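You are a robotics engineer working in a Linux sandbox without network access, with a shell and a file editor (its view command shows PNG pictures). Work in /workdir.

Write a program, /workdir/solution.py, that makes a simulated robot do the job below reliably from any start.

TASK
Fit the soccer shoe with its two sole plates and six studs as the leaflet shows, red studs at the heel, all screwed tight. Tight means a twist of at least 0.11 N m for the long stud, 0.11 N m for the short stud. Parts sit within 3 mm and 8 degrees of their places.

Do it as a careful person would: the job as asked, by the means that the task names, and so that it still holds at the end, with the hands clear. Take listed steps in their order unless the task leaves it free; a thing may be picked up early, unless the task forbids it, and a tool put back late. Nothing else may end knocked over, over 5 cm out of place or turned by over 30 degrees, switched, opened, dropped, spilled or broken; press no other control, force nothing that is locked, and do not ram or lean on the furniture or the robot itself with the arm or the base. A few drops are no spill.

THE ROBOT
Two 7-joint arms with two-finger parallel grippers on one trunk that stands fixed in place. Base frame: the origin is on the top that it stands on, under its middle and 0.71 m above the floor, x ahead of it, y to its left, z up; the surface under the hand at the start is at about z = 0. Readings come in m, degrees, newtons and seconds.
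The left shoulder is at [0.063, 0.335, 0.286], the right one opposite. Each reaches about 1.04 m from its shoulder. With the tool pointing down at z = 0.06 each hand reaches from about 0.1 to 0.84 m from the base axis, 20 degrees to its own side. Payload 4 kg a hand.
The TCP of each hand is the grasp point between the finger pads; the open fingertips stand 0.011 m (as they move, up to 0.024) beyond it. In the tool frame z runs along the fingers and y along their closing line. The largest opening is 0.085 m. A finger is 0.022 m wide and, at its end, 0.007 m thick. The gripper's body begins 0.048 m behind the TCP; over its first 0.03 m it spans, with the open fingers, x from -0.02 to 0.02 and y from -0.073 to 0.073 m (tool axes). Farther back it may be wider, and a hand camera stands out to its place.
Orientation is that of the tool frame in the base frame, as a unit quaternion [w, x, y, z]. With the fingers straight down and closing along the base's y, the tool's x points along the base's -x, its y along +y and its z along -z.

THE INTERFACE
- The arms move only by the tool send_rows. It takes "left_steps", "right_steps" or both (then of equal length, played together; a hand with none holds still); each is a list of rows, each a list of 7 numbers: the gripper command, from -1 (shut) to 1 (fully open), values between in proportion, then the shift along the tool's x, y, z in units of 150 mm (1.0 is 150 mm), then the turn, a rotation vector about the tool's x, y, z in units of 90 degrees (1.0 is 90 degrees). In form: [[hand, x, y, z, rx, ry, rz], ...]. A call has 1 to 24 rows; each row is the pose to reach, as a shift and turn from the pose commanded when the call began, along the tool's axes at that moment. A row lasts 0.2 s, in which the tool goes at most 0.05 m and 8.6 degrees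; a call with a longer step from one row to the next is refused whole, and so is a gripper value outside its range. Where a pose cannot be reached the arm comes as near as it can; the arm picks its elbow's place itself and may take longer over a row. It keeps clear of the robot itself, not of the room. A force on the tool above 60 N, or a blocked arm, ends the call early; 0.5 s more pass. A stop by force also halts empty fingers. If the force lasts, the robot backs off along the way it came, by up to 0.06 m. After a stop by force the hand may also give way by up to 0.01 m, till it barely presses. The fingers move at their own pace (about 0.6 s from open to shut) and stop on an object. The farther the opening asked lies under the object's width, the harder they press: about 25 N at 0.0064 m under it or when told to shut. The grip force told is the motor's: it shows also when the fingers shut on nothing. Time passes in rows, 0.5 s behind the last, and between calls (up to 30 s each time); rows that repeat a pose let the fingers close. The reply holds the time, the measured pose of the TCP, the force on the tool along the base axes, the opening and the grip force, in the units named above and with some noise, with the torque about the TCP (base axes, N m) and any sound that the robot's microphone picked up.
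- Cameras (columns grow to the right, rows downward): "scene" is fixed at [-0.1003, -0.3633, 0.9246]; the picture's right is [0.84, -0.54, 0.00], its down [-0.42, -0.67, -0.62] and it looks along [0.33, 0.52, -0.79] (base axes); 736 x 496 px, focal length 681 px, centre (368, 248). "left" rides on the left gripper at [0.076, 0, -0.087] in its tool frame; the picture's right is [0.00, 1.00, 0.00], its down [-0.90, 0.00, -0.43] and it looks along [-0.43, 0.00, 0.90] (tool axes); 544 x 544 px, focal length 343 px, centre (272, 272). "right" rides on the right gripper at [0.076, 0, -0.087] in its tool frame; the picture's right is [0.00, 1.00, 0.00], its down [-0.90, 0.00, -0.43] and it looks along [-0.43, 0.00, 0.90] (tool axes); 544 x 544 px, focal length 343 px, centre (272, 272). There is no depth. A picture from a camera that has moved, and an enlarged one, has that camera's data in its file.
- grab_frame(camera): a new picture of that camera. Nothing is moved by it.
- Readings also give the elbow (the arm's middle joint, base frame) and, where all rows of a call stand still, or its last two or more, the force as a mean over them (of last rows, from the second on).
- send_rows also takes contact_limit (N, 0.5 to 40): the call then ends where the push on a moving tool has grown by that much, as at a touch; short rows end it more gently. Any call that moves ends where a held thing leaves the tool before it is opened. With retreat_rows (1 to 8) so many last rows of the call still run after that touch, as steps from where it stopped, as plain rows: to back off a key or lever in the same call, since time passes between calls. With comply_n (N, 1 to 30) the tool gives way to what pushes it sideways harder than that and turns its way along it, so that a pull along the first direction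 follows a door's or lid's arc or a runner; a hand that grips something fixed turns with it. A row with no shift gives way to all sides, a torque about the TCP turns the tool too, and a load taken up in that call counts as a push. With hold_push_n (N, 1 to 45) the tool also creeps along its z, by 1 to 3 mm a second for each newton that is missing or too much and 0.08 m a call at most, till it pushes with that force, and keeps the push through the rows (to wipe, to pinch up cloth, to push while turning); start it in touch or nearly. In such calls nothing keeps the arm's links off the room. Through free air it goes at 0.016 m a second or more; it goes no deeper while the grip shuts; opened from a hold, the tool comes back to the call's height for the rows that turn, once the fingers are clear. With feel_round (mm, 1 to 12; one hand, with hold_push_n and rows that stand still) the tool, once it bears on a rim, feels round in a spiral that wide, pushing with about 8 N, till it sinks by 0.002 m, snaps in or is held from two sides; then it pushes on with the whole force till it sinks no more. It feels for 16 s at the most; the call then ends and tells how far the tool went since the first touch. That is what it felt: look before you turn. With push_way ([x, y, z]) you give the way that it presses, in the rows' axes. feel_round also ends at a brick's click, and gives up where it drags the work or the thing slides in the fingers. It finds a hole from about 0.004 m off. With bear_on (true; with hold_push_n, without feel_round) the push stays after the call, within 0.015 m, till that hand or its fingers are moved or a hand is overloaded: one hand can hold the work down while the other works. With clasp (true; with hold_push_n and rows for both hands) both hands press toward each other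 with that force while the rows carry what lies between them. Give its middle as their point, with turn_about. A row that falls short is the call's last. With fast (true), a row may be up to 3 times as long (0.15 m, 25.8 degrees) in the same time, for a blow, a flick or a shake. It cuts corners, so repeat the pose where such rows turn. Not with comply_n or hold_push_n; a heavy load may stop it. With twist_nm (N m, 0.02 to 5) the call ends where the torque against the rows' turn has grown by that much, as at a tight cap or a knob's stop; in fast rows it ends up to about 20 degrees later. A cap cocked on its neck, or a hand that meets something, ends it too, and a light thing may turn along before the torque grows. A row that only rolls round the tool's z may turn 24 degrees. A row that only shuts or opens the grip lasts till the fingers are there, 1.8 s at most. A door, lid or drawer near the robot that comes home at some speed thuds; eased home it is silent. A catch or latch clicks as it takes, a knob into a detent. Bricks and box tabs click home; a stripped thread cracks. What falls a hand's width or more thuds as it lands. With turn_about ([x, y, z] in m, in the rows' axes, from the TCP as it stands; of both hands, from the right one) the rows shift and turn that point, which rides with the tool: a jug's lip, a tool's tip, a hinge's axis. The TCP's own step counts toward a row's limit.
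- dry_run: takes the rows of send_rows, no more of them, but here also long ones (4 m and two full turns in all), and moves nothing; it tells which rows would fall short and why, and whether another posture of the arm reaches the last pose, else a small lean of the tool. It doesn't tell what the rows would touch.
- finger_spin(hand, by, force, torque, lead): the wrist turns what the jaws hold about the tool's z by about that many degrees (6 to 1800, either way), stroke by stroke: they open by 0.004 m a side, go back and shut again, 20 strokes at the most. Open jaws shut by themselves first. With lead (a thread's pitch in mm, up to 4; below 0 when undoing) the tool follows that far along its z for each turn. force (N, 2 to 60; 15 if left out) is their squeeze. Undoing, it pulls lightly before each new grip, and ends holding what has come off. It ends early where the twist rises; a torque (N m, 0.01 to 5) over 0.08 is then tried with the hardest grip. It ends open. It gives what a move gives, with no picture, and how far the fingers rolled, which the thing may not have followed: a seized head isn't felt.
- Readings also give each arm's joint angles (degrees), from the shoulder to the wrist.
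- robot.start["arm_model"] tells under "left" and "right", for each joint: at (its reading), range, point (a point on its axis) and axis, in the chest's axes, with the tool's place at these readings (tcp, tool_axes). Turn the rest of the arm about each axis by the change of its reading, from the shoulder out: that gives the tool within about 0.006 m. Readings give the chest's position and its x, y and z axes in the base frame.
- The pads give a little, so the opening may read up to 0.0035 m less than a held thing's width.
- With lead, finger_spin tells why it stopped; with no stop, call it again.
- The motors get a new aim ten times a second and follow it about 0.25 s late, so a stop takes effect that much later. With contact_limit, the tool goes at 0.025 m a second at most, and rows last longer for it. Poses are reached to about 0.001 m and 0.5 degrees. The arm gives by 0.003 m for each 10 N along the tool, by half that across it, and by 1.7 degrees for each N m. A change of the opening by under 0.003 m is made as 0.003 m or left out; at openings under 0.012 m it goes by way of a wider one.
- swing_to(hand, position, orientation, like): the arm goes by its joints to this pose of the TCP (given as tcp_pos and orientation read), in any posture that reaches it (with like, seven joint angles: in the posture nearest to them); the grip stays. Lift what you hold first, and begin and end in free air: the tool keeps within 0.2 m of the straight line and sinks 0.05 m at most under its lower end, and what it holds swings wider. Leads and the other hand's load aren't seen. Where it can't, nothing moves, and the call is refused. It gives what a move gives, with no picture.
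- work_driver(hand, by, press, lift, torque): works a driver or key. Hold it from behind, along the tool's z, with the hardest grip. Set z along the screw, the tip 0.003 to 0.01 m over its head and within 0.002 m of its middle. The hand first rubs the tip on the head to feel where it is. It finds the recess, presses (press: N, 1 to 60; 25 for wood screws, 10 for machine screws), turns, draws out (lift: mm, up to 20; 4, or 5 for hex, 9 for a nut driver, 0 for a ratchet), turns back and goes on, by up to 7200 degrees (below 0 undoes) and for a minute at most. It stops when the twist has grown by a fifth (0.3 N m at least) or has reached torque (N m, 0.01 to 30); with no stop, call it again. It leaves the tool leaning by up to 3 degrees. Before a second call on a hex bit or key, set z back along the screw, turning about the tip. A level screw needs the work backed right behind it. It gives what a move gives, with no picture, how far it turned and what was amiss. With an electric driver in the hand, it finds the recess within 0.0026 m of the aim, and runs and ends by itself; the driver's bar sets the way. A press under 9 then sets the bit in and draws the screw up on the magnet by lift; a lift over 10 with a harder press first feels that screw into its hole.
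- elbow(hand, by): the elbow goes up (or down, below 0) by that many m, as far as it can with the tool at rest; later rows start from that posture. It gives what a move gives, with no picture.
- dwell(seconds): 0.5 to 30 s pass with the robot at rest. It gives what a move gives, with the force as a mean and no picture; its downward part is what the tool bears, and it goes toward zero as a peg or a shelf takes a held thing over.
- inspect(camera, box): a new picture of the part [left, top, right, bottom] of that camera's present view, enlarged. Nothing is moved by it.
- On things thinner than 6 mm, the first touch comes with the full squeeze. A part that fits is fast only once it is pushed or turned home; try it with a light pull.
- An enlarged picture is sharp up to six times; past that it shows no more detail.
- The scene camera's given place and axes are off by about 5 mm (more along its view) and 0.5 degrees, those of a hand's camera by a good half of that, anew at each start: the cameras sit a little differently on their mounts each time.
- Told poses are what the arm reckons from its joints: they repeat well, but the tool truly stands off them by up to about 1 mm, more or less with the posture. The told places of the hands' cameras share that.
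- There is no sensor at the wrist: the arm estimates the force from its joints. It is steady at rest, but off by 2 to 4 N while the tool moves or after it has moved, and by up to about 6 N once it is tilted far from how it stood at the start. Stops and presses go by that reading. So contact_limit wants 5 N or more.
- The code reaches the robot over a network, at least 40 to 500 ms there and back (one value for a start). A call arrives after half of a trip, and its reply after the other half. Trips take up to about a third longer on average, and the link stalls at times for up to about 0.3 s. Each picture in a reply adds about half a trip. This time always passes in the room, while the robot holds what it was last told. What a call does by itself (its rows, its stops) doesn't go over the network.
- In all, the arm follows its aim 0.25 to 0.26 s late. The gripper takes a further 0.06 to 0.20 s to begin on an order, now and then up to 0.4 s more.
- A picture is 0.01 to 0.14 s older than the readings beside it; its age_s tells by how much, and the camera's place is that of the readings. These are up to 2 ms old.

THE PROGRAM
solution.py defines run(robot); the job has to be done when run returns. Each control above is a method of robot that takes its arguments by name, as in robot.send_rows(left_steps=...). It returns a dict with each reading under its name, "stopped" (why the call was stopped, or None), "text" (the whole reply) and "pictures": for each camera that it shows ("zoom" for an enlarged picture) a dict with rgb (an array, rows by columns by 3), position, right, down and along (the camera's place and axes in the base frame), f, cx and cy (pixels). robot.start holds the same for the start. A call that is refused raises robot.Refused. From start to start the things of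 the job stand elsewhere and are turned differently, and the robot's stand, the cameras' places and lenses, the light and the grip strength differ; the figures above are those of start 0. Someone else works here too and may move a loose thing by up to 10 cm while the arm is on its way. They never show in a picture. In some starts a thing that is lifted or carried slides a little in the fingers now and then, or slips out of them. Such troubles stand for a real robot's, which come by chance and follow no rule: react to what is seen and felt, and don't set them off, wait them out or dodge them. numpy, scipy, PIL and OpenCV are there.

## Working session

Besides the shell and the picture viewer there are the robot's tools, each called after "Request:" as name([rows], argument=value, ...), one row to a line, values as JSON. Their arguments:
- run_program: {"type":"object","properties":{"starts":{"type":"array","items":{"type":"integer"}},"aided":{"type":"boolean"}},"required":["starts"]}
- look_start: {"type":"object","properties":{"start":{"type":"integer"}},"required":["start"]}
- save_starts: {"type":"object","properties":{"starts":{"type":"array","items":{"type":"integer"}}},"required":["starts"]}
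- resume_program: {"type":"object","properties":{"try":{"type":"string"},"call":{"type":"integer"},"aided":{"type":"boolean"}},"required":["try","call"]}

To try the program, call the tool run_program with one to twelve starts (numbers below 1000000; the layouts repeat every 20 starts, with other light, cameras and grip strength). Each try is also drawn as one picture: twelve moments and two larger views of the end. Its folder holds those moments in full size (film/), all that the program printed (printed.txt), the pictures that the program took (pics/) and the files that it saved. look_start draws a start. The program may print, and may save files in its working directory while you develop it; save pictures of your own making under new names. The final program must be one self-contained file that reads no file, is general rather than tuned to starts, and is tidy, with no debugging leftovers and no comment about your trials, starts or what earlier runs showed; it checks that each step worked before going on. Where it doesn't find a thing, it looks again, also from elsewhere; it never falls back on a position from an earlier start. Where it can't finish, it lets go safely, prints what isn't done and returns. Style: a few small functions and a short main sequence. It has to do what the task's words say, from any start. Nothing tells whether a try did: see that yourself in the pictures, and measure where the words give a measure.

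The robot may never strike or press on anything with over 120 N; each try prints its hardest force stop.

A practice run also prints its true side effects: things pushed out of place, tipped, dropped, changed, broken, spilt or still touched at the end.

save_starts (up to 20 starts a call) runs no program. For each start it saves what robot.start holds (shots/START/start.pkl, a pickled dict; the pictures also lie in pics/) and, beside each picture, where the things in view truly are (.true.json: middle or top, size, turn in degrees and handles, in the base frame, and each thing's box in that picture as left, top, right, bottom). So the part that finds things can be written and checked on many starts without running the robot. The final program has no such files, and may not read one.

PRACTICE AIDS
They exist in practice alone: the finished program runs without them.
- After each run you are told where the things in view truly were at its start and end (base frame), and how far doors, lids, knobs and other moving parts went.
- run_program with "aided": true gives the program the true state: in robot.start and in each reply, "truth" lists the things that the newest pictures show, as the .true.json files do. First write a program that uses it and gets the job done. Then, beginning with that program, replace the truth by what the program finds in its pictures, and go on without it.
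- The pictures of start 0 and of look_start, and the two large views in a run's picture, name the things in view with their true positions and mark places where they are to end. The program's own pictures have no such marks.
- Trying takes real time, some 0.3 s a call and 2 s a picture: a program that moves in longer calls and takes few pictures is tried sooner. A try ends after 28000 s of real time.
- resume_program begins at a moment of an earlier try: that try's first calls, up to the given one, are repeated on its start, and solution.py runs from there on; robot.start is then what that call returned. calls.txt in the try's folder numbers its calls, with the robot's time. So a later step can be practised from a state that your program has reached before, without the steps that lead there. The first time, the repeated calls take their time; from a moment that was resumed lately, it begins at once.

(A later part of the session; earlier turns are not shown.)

```bash
cd /workdir; cat src/a_geom.py src/b_parts.py src/c_vision.py
```

```text
"""Fit the soccer shoe with its two sole plates and six studs, in the leaflet's order.

Everything is found with the hand cameras, by laying outlines of the known parts over the edges
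in the pictures. Poses are 4 x 4 matrices in the base frame; lengths are in m, angles in degrees.
"""
import contextlib
import copy
import functools
import itertools
from dataclasses import dataclass

import cv2
import numpy as np
from scipy.ndimage import map_coordinates, maximum_filter
from scipy.optimize import least_squares
from scipy.signal import fftconvolve
from scipy.spatial.transform import Rotation

MM = 0.001
X, Y, Z = np.eye(3)


# ---------------------------------------------------------------- poses

def frame(at=(0, 0, 0), turn=(0, 0, 0)):
    """The pose at a point, turned by a rotation vector in degrees."""
    pose = np.eye(4)
    pose[:3, :3] = Rotation.from_rotvec(np.asarray(turn, float), degrees=True).as_matrix()
    pose[:3, 3] = at
    return pose


def inverse(pose):
    return np.linalg.inv(pose)


def apply(pose, points):
    return np.asarray(points) @ pose[:3, :3].T + pose[:3, 3]


def turn_of(pose):
    return Rotation.from_matrix(pose[:3, :3]).as_rotvec(degrees=True)


def raised(pose, by):
    return frame(Z * by) @ pose


def backed(tool, by):
    """The tool's pose drawn back along its fingers till it is this much higher."""
    return tool @ frame(Z * by / tool[2, 2])


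def turned(pose, point, turn):
    """The pose turned about a point, by a rotation vector along the base's axes."""
    return frame(point, turn) @ frame(-np.asarray(point)) @ pose


def heading(vector):
    return np.degrees(np.arctan2(vector[1], vector[0]))


def tilt_of(pose):
    return np.degrees(np.arccos(np.clip(pose[2, 2], -1, 1)))


def wrap(angle):
    return (angle + 180) % 360 - 180


def norm(vector):
    return np.linalg.norm(vector, axis=-1)


def tool_pose(at, yaw, lean=0.0):
    """Fingers down with the camera looking toward yaw; lean swings the fingers that way too."""
    return frame(at, Z * yaw) @ frame(turn=Y * (180 - lean))


# ---------------------------------------------------------------- the parts

def level_ground(points):
    return np.zeros(np.shape(points)[:-1])


class Turned:
    """A turned part, given by its rings (radius, height, whether the ring shows as an edge)."""

    def __init__(self, rings, bore=0.0):
        self.radii, self.heights = np.array(rings, float)[:, :2].T * MM
        self.sharp = [ring[2] for ring in rings]
        self.bore = bore * MM
        sides = np.column_stack([np.diff(self.heights), -np.diff(self.radii)])
        self.normals = np.vstack([[0, -1], sides / norm(sides)[:, None], [0, 1]])

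    def lowest(self, pose, ground=level_ground):
        """The height of the part's lowest point over the ground."""
        return pose[2, 3] + (self.heights * pose[2, 2] - self.radii * norm(pose[:2, 2])).min() - ground(pose[:3, 3])

    def outline(self, eye):
        """Points and tangents of the edges that show from the eye, all in the part's frame."""
        spacing = self.radii.max() / 8
        points, tangents = [], []
        rings = [(r, h, self.normals[i:i + 2], sharp)
                 for i, (r, h, sharp) in enumerate(zip(self.radii, self.heights, self.sharp))]
        if self.bore:
            rings.append((self.bore, self.heights[0], self.normals[[0, 0]], True))
        for radius, height, normals, sharp in rings:
            out = circle(int(2 * np.pi * radius / spacing))
            facing = np.outer(out @ eye - radius, normals[:, 0]) + (eye[2] - height) * normals[:, 1]
            out = out[facing.max(1) > 0.08 * norm(eye) if sharp else facing.prod(1) < 0]
            points.append(out * radius + Z * height)
            tangents.append(np.cross(Z, out))
        for i, (across, up) in enumerate(self.normals[1:-1]):
            cosine = (self.radii[i] + up / across * (self.heights[i] - eye[2])) / (norm(eye[:2]) + 1e-9)
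            for side in (-1, 1) if abs(cosine) < 1 else ():
                angle = np.arctan2(eye[1], eye[0]) + side * np.arccos(cosine)
                ends = np.outer(self.radii[i:i + 2], [np.cos(angle), np.sin(angle), 0])
                ends[:, 2] = self.heights[i:i + 2]
                line = ends[1] - ends[0]
                seen = norm(np.cross(line, eye)) / norm(eye)
                shares = (np.arange(round(seen / spacing)) + 0.5) * spacing / max(seen, spacing)
                points.append(ends[0] + np.outer(shares, line))
                tangents.append(np.tile(line / norm(line), (len(shares), 1)))
        return np.vstack(points), np.vstack(tangents)


class Stud(Turned):
    """A stud with a threaded bore; its origin lies on the axis, in the middle of the twelve-sided waist."""

    def __init__(self, name, rings):
        super().__init__(rings, bore=3.2)
        self.name, self.handle, self.radius = name, np.zeros(3), 14 * MM
        self.rim = circle(8) * self.radius


class Posts:
    """Threaded posts of the sole, in the shoe's frame: x toward the toe, z up from the sole."""

    def __init__(self, places):
        self.places = places

    def outline(self, eye):
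        each = [POST.outline(eye - place) for place in self.places]
        return (np.vstack([points + place for (points, _), place in zip(each, self.places)]),
                np.vstack([tangents for _, tangents in each]))


class Slab:
    """A flat part with round corners and holes, in its own frame: z up from its underside."""

    def __init__(self, size, thickness, corner, holes=()):
        self.size, self.thickness, corner = np.array(size) * MM, thickness, corner * MM
        out = circle(48 if corner else 0, 0.5)
        rims, outward = [np.sign(out) * [*(self.size / 2 - corner), 0] + out * corner], [out]
        for axis, sign in itertools.product((0, 1), (-1, 1)):
            way, along = np.eye(3)[axis] * sign, np.eye(3)[1 - axis]
            steps = np.linspace(-1, 1, 20 + size[1 - axis] // 20) * (self.size[1 - axis] / 2 - corner)
            rims.append(way * self.size[axis] / 2 + np.outer(steps, along))
            outward.append(np.tile(way, (len(steps), 1)))
        for hole in holes:
            rims.append(np.array([*hole, 0]) * MM + circle(20) * HOLE_RADIUS)
            outward.append(-circle(20))
        self.rim, self.outward = np.vstack(rims), np.vstack(outward)

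    def covers(self, pose, points):
        """Which of these points lie over or just beside the slab."""
        return (np.abs(apply(inverse(pose), points)[..., :2]) < self.size / 2 + 2.5 * MM).all(-1)

    def outline(self, eye):
        """Where the slab's colour ends: a wall that faces the eye ends at its lower edge."""
        hidden = ((eye - self.rim) * self.outward).sum(1) < 0
        upper = hidden == (eye[2] > 0)
        return self.rim + np.outer(upper, Z * self.thickness), np.cross(Z, self.outward)


class Plate(Slab):
    """An orange sole plate with a lug to hold it by; its x points toward the toe."""

    def __init__(self, name, size, holes, lug, lug_size, seat):
        super().__init__(size, PLATE_THICKNESS, 14, holes)
        self.name, self.handle, self.lug_size = name, X * lug * MM, np.array(lug_size) * MM
        self.seat, self.radius = frame(X * seat * MM), norm(self.rim).max()
        self.lug_top = Slab([side - 4 for side in lug_size], 0, 0)
        self.lug_top.rim += self.handle + Z * LUG_TOP

    def lowest(self, pose, ground=level_ground):
        points = apply(pose, np.vstack([self.rim, self.rim + Z * self.thickness, self.lug_top.rim]))
        return (points[:, 2] - ground(points)).min()


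def circle(count, phase=0.0):
    angles = (np.arange(count) + phase) * 2 * np.pi / count
    return np.column_stack([np.cos(angles), np.sin(angles), np.zeros(count)])


BOARD_TOP, STAND_TOP, SOLE_TOP = 6 * MM, 18 * MM, 156 * MM
PLATE_THICKNESS, LUG_TOP, HOLE_RADIUS = 4 * MM, 14 * MM, 3 * MM
BOARD = Slab((560, 250), BOARD_TOP, 0)
POST = Turned([(2.5, 0, True), (2.5, 8.5, False), (1.5, 10, True)])
POST_END = Turned([(2.5, 4, True), (2.5, 8.5, False), (1.5, 10, True)])
POST_PLACES = np.array([(x, y * side, 0) for x, y in ((-112, 20), (4, 24), (64, 31)) for side in (-1, 1)]) * MM
ALL_POSTS = Posts(POST_PLACES)
HEEL_PLATE = Plate('heel plate', (70, 62), [(-14, -20), (-14, 20)], 24, (14, 22), -98)
FOREFOOT_PLATE = Plate('forefoot plate', (92, 84), [(-30, -24), (-30, 24), (30, -31), (30, 31)], 0, (22, 14), 34)
PLATES = (HEEL_PLATE, FOREFOOT_PLATE)
RED_STUD = Stud('red stud', [(8.8, -5, True), (8.8, 5, False), (6.1, 11.6, False), (3.9, 14, True)])
GREY_STUD = Stud('grey stud', [(8.8, -5, True), (8.8, 5, True), (3.9, 9, True)])
STUD_WIDTH = 17.6 * MM

# ---------------------------------------------------------------- pictures

BENCH = (0.0, 0.55, -0.5, 0.55)


class Picture:
    """A picture with its camera; correction is the true camera in the frame of the told one."""

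    def __init__(self, data, correction):
        self.rgb = np.array(data['rgb'], np.float32, order='C')
        self.told = np.eye(4)
        self.told[:3] = np.column_stack([data[key] for key in ('right', 'down', 'along', 'position')])
        self.focal, self.centre = float(data['f']), np.array([data['cx'], data['cy']], float) - 0.5
        self.camera = self.told @ correction
        self.fields = {}

    @property
    def eye(self):
        return self.camera[:3, 3]

    def shifted(self, by):
        """The same picture, as if its camera had stood a little to the side."""
        other = copy.copy(self)
        other.camera = frame(by) @ self.camera
        return other

    def project(self, points, camera=None):
        seen = apply(inverse(self.camera if camera is None else camera), points)
        return seen[..., :2] / np.maximum(seen[..., 2:], 1e-3) * self.focal + self.centre

    def on_level(self, pixels, height):
        """Where the rays through these pixels meet the level at this height."""
        flat = (np.asarray(pixels, float) - self.centre) / self.focal
        rays = flat @ self.camera[:3, :2].T + self.camera[:3, 2]
        return self.eye + rays * (height - self.eye[2]) / rays[..., 2:]

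    def level_map(self, image, height, step):
        """An image of this picture laid flat on the bench at this height: the map and its points."""
        grid = np.mgrid[BENCH[0]:BENCH[1]:step, BENCH[2]:BENCH[3]:step, height:height + 1]
        points = np.moveaxis(grid[..., 0], 0, -1)
        pixels = self.project(points).astype(np.float32)
        return cv2.remap(image, pixels, None, cv2.INTER_LINEAR, borderValue=0), points

    def blot(self, points):
        """Paint what lies between these points grey."""
        cv2.fillConvexPoly(self.rgb, cv2.convexHull(np.int32(self.project(points))), (60, 60, 60))

    def pixel_size(self, point):
        return apply(inverse(self.camera), point)[2] / self.focal

    def orangeness(self):
        soft = cv2.GaussianBlur(self.rgb, (0, 0), 0.8) + 6
        return np.log(soft[..., 0] / soft[..., 1])

    def edges(self, orange=False):
        """Edges as complex numbers: the strength 0 to 1 whatever the light, the angle doubled."""
        if orange not in self.fields:
            layers = self.orangeness()[..., None] if orange else np.log(self.rgb + 12)
            layers = cv2.GaussianBlur(layers, (0, 0), 1.0).reshape(layers.shape)
            down, across = np.gradient(layers, axis=(0, 1))
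            energy = (across ** 2 + down ** 2).sum(2)
            level = energy + cv2.GaussianBlur(energy, (0, 0), 3) + 4 * np.median(energy) + 1e-7
            self.fields[orange] = (((across + 1j * down) ** 2).sum(2) / level).astype(np.complex64)
        return self.fields[orange]

    def drawn(self, part, pose):
        """The part's outline in this picture: its points, their pixels and their unit normals."""
        points, tangents = part.outline(apply(inverse(pose), self.eye))
        pixels = self.project(apply(pose, points))
        step = self.project(apply(pose, points + tangents * 1e-4)) - pixels
        normals = step[:, ::-1] * [-1, 1] / (norm(step)[:, None] + 1e-12)
        return points, pixels, normals

    def support(self, part, pixels, normals):
        """How well an edge with these normals runs through these pixels, from -1 to 1."""
        field = self.edges(isinstance(part, Plate))
        found = map_coordinates(field, np.moveaxis(pixels[..., ::-1], -1, 0), order=1)
        return (found * (normals[..., 0] - 1j * normals[..., 1]) ** 2).real

    def scores(self, part, pose, places, blur):
        """The outline's support summed up, for the part moved to each of these nearby places."""
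        _, pixels, normals = self.drawn(part, pose)
        shifts = self.project(places) - self.project(pose[:3, 3])
        reach = int(np.abs(shifts).max()) + 2
        field = np.pad(self.edges(isinstance(part, Plate)), reach)
        total = np.zeros((2 * reach + 1, 2 * reach + 1), np.complex64)
        weights = ((normals[:, 0] - 1j * normals[:, 1]) ** 2).astype(np.complex64)
        for (u, v), weight in zip(np.rint(pixels).astype(int), weights):
            if 0 <= u < self.rgb.shape[1] and 0 <= v < self.rgb.shape[0]:
                total += weight * field[v:v + 2 * reach + 1, u:u + 2 * reach + 1]
        total = cv2.GaussianBlur(np.ascontiguousarray(total.real), (0, 0), blur / self.pixel_size(pose[:3, 3]))
        return map_coordinates(total, np.moveaxis(shifts[..., ::-1] + reach, -1, 0), order=1)


def edge_matches(picture, part, pose, reach):
    """For each outline point the best edge within reach: point, edge pixel, normal and strength."""
    points, pixels, normals = picture.drawn(part, pose)
    span = max(reach / picture.pixel_size(apply(pose, points.mean(0))), 1.5)
    steps = np.linspace(-span, span, 2 * int(2 * span) + 1)
    line = pixels[:, None] + steps[:, None] * normals[:, None]
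    support = picture.support(part, line, normals[:, None])
    best = np.clip((support * (1 - 0.4 * (steps / span) ** 2)).argmax(1), 1, len(steps) - 2)
    before, at, after = (support[np.arange(len(best)), best + k] for k in (-1, 0, 1))
    between = np.clip((before - after) / (2 * np.minimum(before - 2 * at + after, -1e-6)), -1, 1)
    offsets = steps[best] + between * (steps[1] - steps[0])
    good = at > 0.25
    return points[good], (pixels + offsets[:, None] * normals)[good], normals[good], at[good]


def track(part, pose, pictures, slack, reach=1.5 * MM, pivot=None):
    """Pull a part's pose onto the edges; slack is its play along (mm) and about its own or the pivot's axes."""
    start, values = pose, np.zeros(6)
    pivot = pose if pivot is None else pivot

    def placed(values):
        return pivot @ frame(values[:3] * slack[:3] * MM, values[3:] * slack[3:]) @ inverse(pivot) @ start

    def misfit(values, matches, scale):
        now, errors = placed(values), [values]
        for picture, (points, pixels, normals, strength) in zip(pictures, matches):
            off = ((picture.project(apply(now, points)) - pixels) * normals).sum(1)
            off *= picture.pixel_size(start[:3, 3]) / scale
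            errors.append(strength * np.sign(off) * np.sqrt(np.log1p(off ** 2)))
        return np.concatenate(errors)

    for share in (1, 0.7, 0.45, 0.3):
        matches = [edge_matches(picture, part, pose, reach * share) for picture in pictures]
        values = least_squares(misfit, values, args=(matches, max(reach * share / 3, 0.15 * MM)), max_nfev=8).x
        pose = placed(values)
    return pose


def search(part, pose, pictures, radius, axes=(X, Y), step=0.4 * MM):
    """The part shifted along these axes to where its outline has most support, and that support."""
    steps = np.arange(-radius, radius + step / 2, step)
    places = pose[:3, 3] + np.array(list(itertools.product(steps, repeat=len(axes)))) @ np.array(axes)
    scores = sum(picture.scores(part, pose, places, step) for picture in pictures)
    return frame(places[scores.argmax()] - pose[:3, 3]) @ pose, scores.max()


def agreement(part, pose, pictures, reach=0.3 * MM):
    """The share of the part's outline that lies on edges in the pictures."""
    found = sum(len(edge_matches(picture, part, pose, reach)[0]) for picture in pictures)
    return found / sum(len(picture.drawn(part, pose)[0]) for picture in pictures)


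def evidence(part, pose, pictures):
    """How much speaks for this pose: the edges on its outline, less the outline that has none."""
    return sum(edge_matches(picture, part, pose, 0.3 * MM)[3].sum() - 0.2 * len(picture.drawn(part, pose)[0])
               for picture in pictures)


def reconcile(part, pose, pictures, radius, slack):
    """Fit a part to pictures from several postures; each camera is shifted until it agrees on the place."""
    views = [picture.shifted((pose - search(part, pose, [picture], radius)[0])[:3, 3]) for picture in pictures]
    for reach in (part.radius / 10, 0.8 * MM):
        pose = track(part, pose, views, slack, reach)
        views = [view.shifted((pose - track(part, pose, [view], (0.5, 0.5, 0.5, 0.01, 0.01, 0.01), reach))[:3, 3])
                 for view in views]
    return pose, views


def settle(part, pose, pictures, views, ground):
    """The reconciled pose, moved to where the lines of sight meet and set on the ground if that is near."""
    sights = [pose[:3, 3] - view.eye for view in views]
    across = [np.eye(3) - np.outer(sight, sight) / (sight @ sight) for sight in sights]
    at = np.linalg.solve(sum(across), sum(way @ picture.eye for way, picture in zip(across, pictures)))
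    gap = part.lowest(frame(at - pose[:3, 3]) @ pose, ground)
    if abs(gap) < 4.5 * MM:
        at -= sum(sights) * gap / sum(sights)[2]
    return frame(at - pose[:3, 3]) @ pose
```

```bash
cd /workdir; cat src/c_wfind.py src/c_xstud.py src/d_arm.py src/e_room.py
```

```text
# ---------------------------------------------------------------- finding the parts

def bright_spots(picture):
    """Places at the posts' height where the picture shows something small and bright on dark."""
    grey = np.log(picture.rgb.mean(2) + 12)
    flat, points = picture.level_map(grey, SOLE_TOP + 5 * MM, MM)
    around = cv2.medianBlur(np.uint8(flat * 40), 21) / 40
    excess = cv2.GaussianBlur(flat - around, (0, 0), 2)
    rough = cv2.filter2D(np.abs(flat - around), -1, ring_kernel(8, 11))
    strength = excess - 2 * rough
    peaks = np.argwhere((strength == maximum_filter(strength, 11)) & (strength > 0.08))
    peaks = peaks[np.argsort(-strength[tuple(peaks.T)])[:40]]
    return points[tuple(peaks.T)]


def ring_kernel(inner, outer):
    distance = np.hypot(*np.mgrid[-int(outer):int(outer) + 1, -int(outer):int(outer) + 1])
    kernel = (distance >= inner) & (distance <= outer)
    return kernel / kernel.sum()


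def find_shoe(picture):
    """The shoe's pose from the pattern of its six posts, or None."""
    spots = bright_spots(picture) @ [1, 1j, 0]
    pattern = POST_PLACES @ [1, 1j, 0]
    best, pose = 3.3 * MM, None
    for (i, j), (a, b) in itertools.product(((0, 5), (1, 4), (2, 5)), itertools.permutations(spots, 2)):
        turn = (b - a) / (pattern[j] - pattern[i])
        if abs(abs(turn) - 1) < 0.07:
            origin = a - turn * pattern[i]
            misses = np.sort(np.abs((origin + turn * pattern)[:, None] - spots).min(1))
            miss = np.minimum(misses, 5 * MM)[2:].mean()
            if miss < best:
                best, pose = miss, frame([origin.real, origin.imag, SOLE_TOP], Z * np.angle(turn, deg=True))
    if pose is None:
        return None
    pose = track(ALL_POSTS, pose, [picture], (3, 3, 6, 0.5, 0.5, 2), 4 * MM)
    pose = track(ALL_POSTS, pose, [picture], (3, 3, 6, 0.5, 0.5, 2), 1.5 * MM)
    return pose if agreement(ALL_POSTS, pose, [picture]) > 0.45 else None


def solve_camera(pictures, poses):
    """The camera's correction and the one shoe pose that explain the posts in all these views."""
    marks = POST_PLACES + Z * 5 * MM
    seen = [picture.project(apply(pose, marks)) for picture, pose in zip(pictures, poses)]

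    def placed(values):
        return (frame(values[:3] * 4 * MM, values[3:6] * 0.3),
                frame([*(poses[0][:2, 3] + values[6:8] * 20 * MM), SOLE_TOP + values[8] * MM],
                      Z * (heading(poses[0][:3, 0]) + values[9] * 5)))

    def misfit(values):
        correction, shoe = placed(values)
        return np.concatenate([values] + [
            (picture.project(apply(shoe, marks), picture.told @ correction) - pixels).ravel()
            * picture.pixel_size(shoe[:3, 3]) / (0.3 * MM) for picture, pixels in zip(pictures, seen)])

    return placed(least_squares(misfit, np.zeros(10), loss='soft_l1').x)


def spot_plate(plate, picture, height, wanted):
    """How well a plate at about this height and at a wanted place fits the picture, and its rough pose."""
    flat, points = picture.level_map(picture.orangeness(), height + PLATE_THICKNESS, MM)
    guesses = []
    for level in np.arange(0.25, 1.5, 0.08):
        contours, _ = cv2.findContours(np.uint8(flat > level), cv2.RETR_LIST, cv2.CHAIN_APPROX_SIMPLE)
        for contour in contours:
            (column, row), sides, angle = cv2.minAreaRect(contour)
            excess = np.sort(sides)[::-1] * MM - plate.size
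            at = points[int(row), int(column)] - Z * PLATE_THICKNESS if excess.min() > -22 * MM else None
            if (at is not None and abs(excess[0]) < 10 * MM and wanted(at)
                    and all(norm(at - known) > 3 * MM for known, _ in guesses)):
                guesses.append((at, -angle))
    fits = []
    for (at, angle), quarter, tilt in itertools.product(guesses, range(4), (0.1, 8)):
        pose = search(plate, frame(at, Z * (angle + 90 * quarter)), [picture], 12 * MM, step=0.8 * MM)[0]
        pose = track(plate, pose, [picture], (2, 2, 5, tilt, tilt, 3), 3 * MM)
        fits.append((agreement(plate, pose, [picture]) - tilt / 100, pose))
    return max(fits, key=lambda fit: fit[0], default=(0, None))


def find_plate(plate, guess, pictures, ground):
    """The pose of a plate near this guess, however it is tilted and whichever side is up, or None."""
    tilts, fits = (np.zeros(3), *circle(6) * 15, *circle(8) * 30, *circle(8) * 48), []
    for quarter in (0, 2, 1, 3):
        level = frame(guess[:3, 3], Z * (heading(guess[:3, 0]) + 90 * quarter))
        fits += [reconcile(plate, turned(level, level[:3, 3], tilt), pictures, 12 * MM, (1, 1, 6, 6, 6, 3))
                 for tilt in tilts]
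        pose, views = max(fits, key=lambda fit: evidence(plate, *fit))
        if agreement(plate, pose, views) > 0.9:
            break
    if agreement(plate, pose, views) < 0.65:
        return None
    if tilt_of(pose) < 3:
        pose = frame(pose[:3, 3], Z * heading(pose[:3, 0]))
    if all(agreement(plate.lug_top, pose, [view], MM) < 0.5 for view in views):
        pose = pose @ frame(Z * PLATE_THICKNESS, X * 180)
    return settle(plate, pose, pictures, views, ground)

def find_slab(slab, guess, pictures, radius):
    """The pose of a level slab that lies within radius of a rough guess."""
    guesses = [search(slab, guess @ frame(turn=Z * turn), pictures, radius, step=2 * MM)
               for turn in np.arange(-12, 12.1, 1.5)]
    pose = max(guesses, key=lambda guess: guess[1])[0]
    for reach in (8 * MM, 3 * MM):
        pose = track(slab, pose, pictures, (8, 8, 0.01, 0.001, 0.001, 1), reach)
    return pose


def find_plated_shoe(picture, guess):
    """The shoe's pose from the outline of both plates on its sole, or None."""
    plating = copy.copy(HEEL_PLATE)
    plating.rim = np.vstack([apply(plate.seat, plate.rim) for plate in PLATES])
    plating.outward = np.vstack([plate.outward for plate in PLATES])
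    pose = find_slab(plating, find_slab(plating, guess, [picture], 0.11), [picture], 0.03)
    return pose if agreement(plating, pose, [picture]) > 0.55 else None


def roundness(picture, radius):
    """For each pixel, how well edges run all round it at this radius, as they do round a stud."""
    down, across = np.mgrid[-int(1.3 * radius):int(1.3 * radius) + 1, -int(1.3 * radius):int(1.3 * radius) + 1]
    out = (across + 1j * down + 1e-6) / radius
    band = np.exp(-((np.abs(out) - 0.95) / 0.3) ** 4) / radius / 2 / np.pi

    def gather(kernel):
        return fftconvolve(picture.edges(), kernel[::-1, ::-1], 'same')

    facing = np.abs(out) ** 2 / out ** 2
    halves = [gather(band * facing * (1 + np.cos(np.angle(out) - angle))).real for angle in np.arange(8) * np.pi / 4]
    return cv2.GaussianBlur(np.min(halves, 0) - 0.5 * np.abs(gather(band)), (0, 0), 1.5)


@dataclass(eq=False)
class Sign:
    """How strongly a loose part seems to be at a place."""
    strength: float
    part: object
    at: np.ndarray


def stud_signs(picture, point):
    """Signs of studs on the level of this point: a red spot, or a round one that shines."""
    radius = STUD_WIDTH / 2 / picture.pixel_size(point)
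    colour, grey = picture.orangeness(), np.log(picture.rgb.mean(2) + 12)
    disc, ring = ring_kernel(0, 0.7 * radius), ring_kernel(1.5 * radius, 2 * radius)
    red = cv2.filter2D(colour, -1, disc) - cv2.filter2D(colour, -1, ring)
    shine = np.sqrt(np.abs(cv2.filter2D(grey ** 2, -1, disc) - cv2.filter2D(grey, -1, disc) ** 2))
    metal = roundness(picture, radius) * np.minimum(shine / 0.12, 1) * (red < 0.3)
    for stud, strength in ((RED_STUD, 2 * red - 0.4), (GREY_STUD, metal)):
        for row, column in np.argwhere((strength == maximum_filter(strength, int(3 * radius))) & (strength > 0.25)):
            yield Sign(strength[row, column], stud, picture.on_level((column, row), point[2]))


def stud_guesses(stud, foot, pictures):
    """For each way to lie: its support, and its best pose near this foot point."""
    steps = np.arange(-16, 16.1, 0.5) * MM
    shifts = np.stack(np.meshgrid(steps, steps, [0], indexing='ij'), -1)[:, :, 0]
    for tilt in (0, 24, 48, 70, 90, 112, 140, 160, 180):
        for way in circle(max(1, round(36 * np.sin(np.radians(tilt))))):
            pose = frame(foot - Z * stud.lowest(frame(turn=way * tilt)), way * tilt)
            scores = [picture.scores(stud, pose, pose[:3, 3] + shifts, 0.35 * MM) for picture in pictures]
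            joint = sum(maximum_filter(score, 9) + 0.3 * score for score in scores)
            length = sum(len(picture.drawn(stud, pose)[0]) for picture in pictures)
            yield joint.max() / np.sqrt(length), frame(shifts.reshape(-1, 3)[joint.argmax()]) @ pose


def find_stud(stud, foot, pictures, ground):
    """The pose of a stud that rests near this foot point, however it lies, or None."""
    guesses = sorted(stud_guesses(stud, foot, pictures), key=lambda guess: -guess[0])[:12]
    fits = [reconcile(stud, pose, pictures, 3 * MM, (1, 1, 1, 12, 12, 0.01)) for _, pose in guesses]
    pose, views = max(fits, key=lambda fit: evidence(stud, *fit))
    pixels = views[0].project(pose[:3, 3] + circle(24) * 4 * MM)
    red = np.median(map_coordinates(views[0].orangeness(), pixels.T[::-1], order=1)) > 0.5
    if agreement(stud, pose, views) > 0.72 and red == (stud is RED_STUD):
        return settle(stud, pose, pictures, views, ground)
    return None

# ---------------------------------------------------------------- the arms

CLEAR_HEIGHT = 0.25
HOVER = 35 * MM
FULL_OPENING = 0.085
SPARE_OPENING = 10 * MM
SWIVELS = np.array([0, -12, 12, -24, 24, -36, 36])


class Setback(Exception):
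    """A step didn't work out."""


class NoWay(Setback):
    """The robot found no way to a pose."""


def fingertips(opening):
    """How far the fingertips stand beyond the TCP at this opening."""
    return np.sqrt(57.15 ** 2 - (opening / MM / 2 - 5.1) ** 2) * MM - 32.9 * MM


def ball_joint(turns, small):
    """The roll, pitch and roll angles that give these turns, one of the rolls being kept small."""
    matrix = turns.as_matrix()
    first = np.arctan2(matrix[:, 1, 2], matrix[:, 0, 2] + 1e-9)
    rest = (Rotation.from_rotvec(np.outer(-first, Z)) * turns).as_matrix()
    angles = np.degrees([first, np.arctan2(rest[:, 0, 2], rest[:, 2, 2]), np.arctan2(rest[:, 1, 0], rest[:, 1, 1])]).T
    return np.where(np.abs(angles[:, [small]]) > 100, angles * [1, -1, 1] + [180, 0, 180], angles)


def yaw_of(tool):
    return heading(tool[:3, 1]) - 90


def aloft(tool):
    return raised(tool, max(CLEAR_HEIGHT - tool[2, 3], 0))


def alike(pose, other, distance, angle):
    return norm((pose - other)[:3, 3]) < distance and norm(turn_of(inverse(pose) @ other)) < angle


class Arm:
    """One arm with its gripper and camera."""

    def __init__(self, robot, side):
        self.robot, self.side = robot, side
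        self.reply = robot.start
        self.grip, self.load, self.barred, self.tried = 1.0, None, [], []
        model = self.model = robot.start['arm_model'][side]
        joints = np.array([*model['point'][1::2], model['tcp']]) + robot.start['chest position']
        self.shoulder, self.links, self.ranges = joints[0], norm(np.diff(joints, axis=0)), np.array(model['range'])
        mirror = -np.sign(model['axis'][0][2])
        self.senses = np.array([-mirror, 1, mirror, 1, mirror, 1, mirror])
        self.correction = np.eye(4)
        first = Picture(robot.start['pictures'][side], self.correction)
        self.mount, self.focal, self.width = inverse(self.pose) @ first.told, first.focal, first.rgb.shape[1]

    def reading(self, name):
        return np.array(self.reply[f'{self.side}_{name}'])

    @property
    def pose(self):
        pose = frame(self.reading('tcp_pos'))
        pose[:3, :3] = Rotation.from_quat(np.roll(self.reading('orientation'), -1)).as_matrix()
        return pose

    @property
    def opening(self):
        return float(self.reading('gripper_width'))

    def aim_opening(self, opening):
        """The opening that the next moves ask for."""
        self.grip = float(np.clip(2 * opening / FULL_OPENING - 1, -1, 1))

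    def rows(self, poses):
        steps = [inverse(self.pose) @ pose for pose in poses]
        return {f'{self.side}_steps': [[float(v) for v in (self.grip, *step[:3, 3] / 0.15, *turn_of(step) / 90)]
                                       for step in steps]}

    def send(self, poses, **options):
        self.reply = self.robot.send_rows(**self.rows(poses), **options)
        return self.reply['stopped']

    def move(self, *goals, step=0.045, **options):
        """Go straight from goal to goal. Returns why the robot stopped early, if it did."""
        poses, last = [], self.pose
        for goal in goals:
            shift, turn = (inverse(last) @ goal)[:3, 3], turn_of(inverse(last) @ goal)
            count = int(max(norm(shift) / step, norm(turn) / 8.2)) + 1
            poses += [frame(apply(last, shift * k / count) - last[:3, 3]) @ last @ frame(turn=turn * k / count)
                      for k in range(1, count + 1)]
            last = goal
        for first in range(0, len(poses), 24):
            if self.send(poses[first:first + 24], **options):
                break
        return self.reply['stopped']

    def go(self, *goals, **options):
        """A move that has to arrive."""
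        self.move(*goals, **options)
        self.confirm(goals[-1])

    def confirm(self, goal):
        if self.load and not self.holding:
            raise Setback(f'the {self.load.part.name} slipped out of the fingers')
        if not alike(self.pose, goal, 6 * MM, 4):
            raise Setback(f'the {self.side} hand did not get to {goal[:3, 3].round(2)}')

    @property
    def holding(self):
        return self.load is not None and self.opening > self.load.width - 5 * MM

    def set_opening(self, opening):
        self.aim_opening(opening)
        if abs(opening - self.opening) > 2 * MM:
            self.send([self.pose])

    def spin(self, **options):
        self.reply = self.robot.finger_spin(hand=self.side, **options)
        self.aim_opening(self.opening)

    def rest(self, seconds=0.5):
        self.reply = self.robot.dwell(seconds=seconds)

    def pose_at(self, angles):
        """The tool's pose at these joint angles."""
        pose = frame(self.model['tcp'])
        pose[:3, :3] = np.transpose(self.model['tool_axes'])
        for joint in reversed(range(7)):
            turn = np.multiply(self.model['axis'][joint], angles[joint] - self.model['at'][joint])
            pose = turned(pose, self.model['point'][joint], turn)
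        return frame(self.robot.start['chest position']) @ pose

    def postures(self, pose):
        """Joint angles for this pose, near enough to plan with; one row for each of SWIVELS."""
        upper, lower, hand = self.links
        wrist = apply(pose, -Z * hand) - self.shoulder
        bend = np.arccos(np.clip((wrist @ wrist - upper ** 2 - lower ** 2) / (2 * upper * lower), -1, 1))
        lift = np.arccos(wrist[2] / norm(wrist)) - np.arctan2(lower * np.sin(bend), upper + lower * np.cos(bend))
        arm = (Rotation.from_rotvec(np.outer(SWIVELS, wrist / norm(wrist)), degrees=True)
               * Rotation.from_euler('ZY', [np.radians(heading(wrist)), lift]))
        hand = (arm * Rotation.from_euler('Y', bend)).inv() * Rotation.from_matrix(pose[:3, :3])
        angles = np.column_stack([ball_joint(arm, 2), np.full(len(SWIVELS), np.degrees(bend)), ball_joint(hand, 0)])
        return wrap((angles + [0, 0, 0, 0, 0, 0, 180]) * self.senses)

    def posture(self, pose):
        """The easiest posture for this pose, and its strain: 1 where a joint is at its end."""
        postures = self.postures(pose)
        strains = np.abs((postures - self.ranges.mean(1)) / np.ptp(self.ranges, axis=1) * 2).max(1)
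        best = (np.maximum(strains, 0.84) + np.abs(SWIVELS) / 250).argmin()
        return postures[best], strains[best]

    def reaches(self, pose):
        angles, strain = self.posture(pose)
        return strain < 0.95 and angles[3] > 20 and not any(alike(pose, bad, 0.05, 25) for bad in self.barred)

    def repeats(self, pose, distance, angle):
        """How often the hand has tried much the same pose in this step."""
        return sum(alike(pose, other, distance, angle) for other in self.tried)

    def yaw_at(self, point, wrist_turn=0.0):
        """The hand's yaw over this point that has the last joint turned so far from its middle."""
        return heading(point - self.shoulder) + 180 - wrist_turn * self.senses[6]

    @property
    def wrist_turn(self):
        return self.reading('joint angles')[6]

    def can_go(self, goal):
        """Whether the robot itself finds the straight way to the goal within reach."""
        return 'fall short' not in self.robot.dry_run(**self.rows([goal]))['text']

    def waypoints(self, start, goal):
        """Poses that keep a swing from these joint angles from sagging or from bulging out ahead."""
        path = [self.pose_at(angles) for angles in np.linspace(start, self.posture(goal)[0], 13)]
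        front, bottom = max(path[0][0, 3], path[-1][0, 3], 0.38), min(path[0][2, 3], path[-1][2, 3], CLEAR_HEIGHT)
        fixes = np.array([(min(front - pose[0, 3], 0), 0, max(bottom - pose[2, 3], 0)) for pose in path])
        worst = norm(fixes).argmax()
        via = frame(fixes[worst] * 1.25) @ path[worst]
        return [via] if norm(fixes[worst]) > 0.018 and self.reaches(via) else []

    def swing(self, goal):
        """To a pose in free air, by the joints, which also brings the elbow back on top."""
        for pose in (*self.waypoints(self.reading('joint angles'), goal), goal):
            try:
                self.reply = self.robot.swing_to(
                    hand=self.side, position=pose[:3, 3].tolist(), like=self.posture(pose)[0].tolist(),
                    orientation=np.roll(Rotation.from_matrix(pose[:3, :3]).as_quat(), 1).tolist())
            except self.robot.Refused:
                continue
            self.confirm(pose)
        return alike(self.pose, goal, 6 * MM, 4)

    def rise(self):
        """Straight up to the clear height; at the end of its reach the arm also draws in."""
        for share in (0, 0.1):
            if self.pose[2, 3] < CLEAR_HEIGHT - 0.015:
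                self.move(frame((self.shoulder - self.pose[:3, 3]) * [share, share, 0]) @ aloft(self.pose))
                self.confirm(self.pose)
        if self.pose[2, 3] < CLEAR_HEIGHT - 0.015:
            raise Setback(f'the {self.side} hand did not get up')

    def travel(self, goal, **options):
        """Up, across and down to the goal. A pose that the robot refuses is not planned again."""
        self.rise()
        ahead = self.shoulder * [1, 0.6, 1] + [0.25, 0, 0.08]
        detour = tool_pose(ahead, self.yaw_at(ahead, np.clip(self.wrist_turn, -100, 100)))
        across = self.swing(aloft(goal)) or (self.swing(detour) and self.swing(aloft(goal)))
        if not across or (goal[2, 3] < CLEAR_HEIGHT and not self.can_go(goal)):
            self.barred.append(aloft(goal))
            raise NoWay(f'the {self.side} hand found no way to {goal[:3, 3].round(2)}')
        if goal[2, 3] < CLEAR_HEIGHT:
            self.go(goal, **options)

    def park(self):
        """Out to the arm's own side, where it leaves the bench and the view free."""
        at = np.array([*self.shoulder[:2] + [0.26, 0.2 * np.sign(self.shoulder[1])], 0.33])
        if norm(self.pose[:3, 3] - at) > 0.02:
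            self.travel(tool_pose(at, self.yaw_at(at, np.clip(self.wrist_turn, -100, 100))))

    def viewpoint(self, target, yaw, lean, distance):
        """The pose that has the target this far off in the free upper part of the picture."""
        pose = tool_pose((0, 0, 0), yaw, lean)
        return frame(target - apply(pose @ self.mount, np.array([0, -0.2, 0.98]) * distance)) @ pose

    def look(self, points=None, margin=0.0):
        """A picture from this hand, enlarged round the points if there are any."""
        if points is None:
            return Picture(self.robot.grab_frame(camera=self.side)['pictures'][self.side], self.correction)
        seen = apply(inverse(self.pose @ self.mount @ self.correction), np.atleast_2d(points))
        pixels = seen[:, :2] / seen[:, 2:] * self.focal + self.width / 2
        size = np.ptp(pixels, axis=0).max() + 2 * margin * self.focal / seen[:, 2].min()
        size = int(np.clip(size, self.width / 6 + 1, self.width))
        left, top = (int(v) for v in np.clip((pixels.min(0) + pixels.max(0) - size) / 2, 0, self.width - size))
        reply = self.robot.inspect(camera=self.side, box=[left, top, left + size, top + size])
        return Picture(reply['pictures']['zoom'], self.correction)

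    def pose_in(self, picture):
        """Where the tool stood when this picture was taken."""
        return picture.told @ inverse(self.mount)


# ---------------------------------------------------------------- room for the hand

@functools.cache
def hand_points(opening):
    """Points that fill the hand's outline at this opening, in the tool's frame."""
    half, tip = opening / MM / 2, fingertips(opening) / MM
    boxes = [(-11, 11, half, half + 7.5, tip - 38, tip), (-8, 8, half, half + 14.5, tip - 42, tip - 5),
             (-14, 14, half, half + 31, tip - 60, tip - 42), (-20, 20, 20, 60, -55, tip - 60),
             (-20, 20, 20, 64 + half / 4, -90, -55), (62, 99, 0, 14, -116, -83), (-54, -40, 0, 20, -121, -81),
             (50, 73, 0, 46, -178, -143)]
    points = []
    for box in boxes:
        sides = [np.linspace(low, high, int((high - low) / 11) + 2) for low, high in zip(box[::2], box[1::2])]
        grid = np.array(list(itertools.product(*sides)))
        points += [grid, grid * [1, -1, 1]]
    points += [circle(16) * (38 if back < 200 else 48) - Z * back for back in range(92, 340, 22)]
    return np.vstack(points) * MM


def headroom(tool, width, ground):
    """How far the hand may sink as it takes or leaves a thing this wide; its body stays well clear."""
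    points = np.vstack([hand_points(width), hand_points(width + SPARE_OPENING)])
    placed = apply(tool, points)
    return (placed[:, 2] - ground(placed) - 6 * MM * (points[:, 2] < -0.02)).min()


def strip(pose, start, end, radius, top, bottom=-1):
    """An obstacle: all within radius of a line in a pose's own level, between two heights."""
    return [*apply(pose, [*start, 0])[:2], *apply(pose, [*end, 0])[:2], radius, top, bottom]


def pillar(at, radius, top):
    return strip(np.eye(4), at[:2], at[:2], radius, top)


def shoe_strips(shoe, hollow=False):
    """The shoe with all that lies under it, or if hollow the shoe and its column alone."""
    column = [pillar(apply(shoe, -X * 0.085), *size) for size in ((0.022, 0.1), (0.03, 0.024))]
    parts = ((-0.106, 0, 0.041, 0.06), (0.03, 0.075, 0.054, 0.08), (0.1, 0.108, 0.038, 0.095))
    return column + [strip(shoe, (start, 0), (end, 0), radius, SOLE_TOP + 0.022, bottom if hollow else -1)
                     for start, end, radius, bottom in parts]


def stand_strips(shoe):
    return [strip(shoe, (-0.113, side), (0.085, side), 0.025, STAND_TOP) for side in (-0.031, 0.031)]


def lug_strip(shoe, plate):
    radius = plate.lug_size.min() / 2
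    middle, half = plate.handle[:2], plate.lug_size / 2 - radius
    return strip(shoe @ plate.seat, middle - half, middle + half, radius, SOLE_TOP + LUG_TOP)


def clearance(points, obstacles):
    """For each point, how far it is from the nearest obstacle."""
    obstacles = np.array(obstacles)
    start, line = obstacles[:, 0] + 1j * obstacles[:, 1], (obstacles[:, 2:4] - obstacles[:, :2]) @ [1, 1j]
    offset = (points[..., :2] @ [1, 1j])[..., None] - start
    share = np.clip((offset * line.conj()).real / (np.abs(line) ** 2 + 1e-12), 0, 1)
    upright = np.maximum(points[..., 2:] - obstacles[:, 5], obstacles[:, 6] - points[..., 2:])
    return np.maximum(np.abs(offset - share * line) - obstacles[:, 4], upright).min(-1)
```

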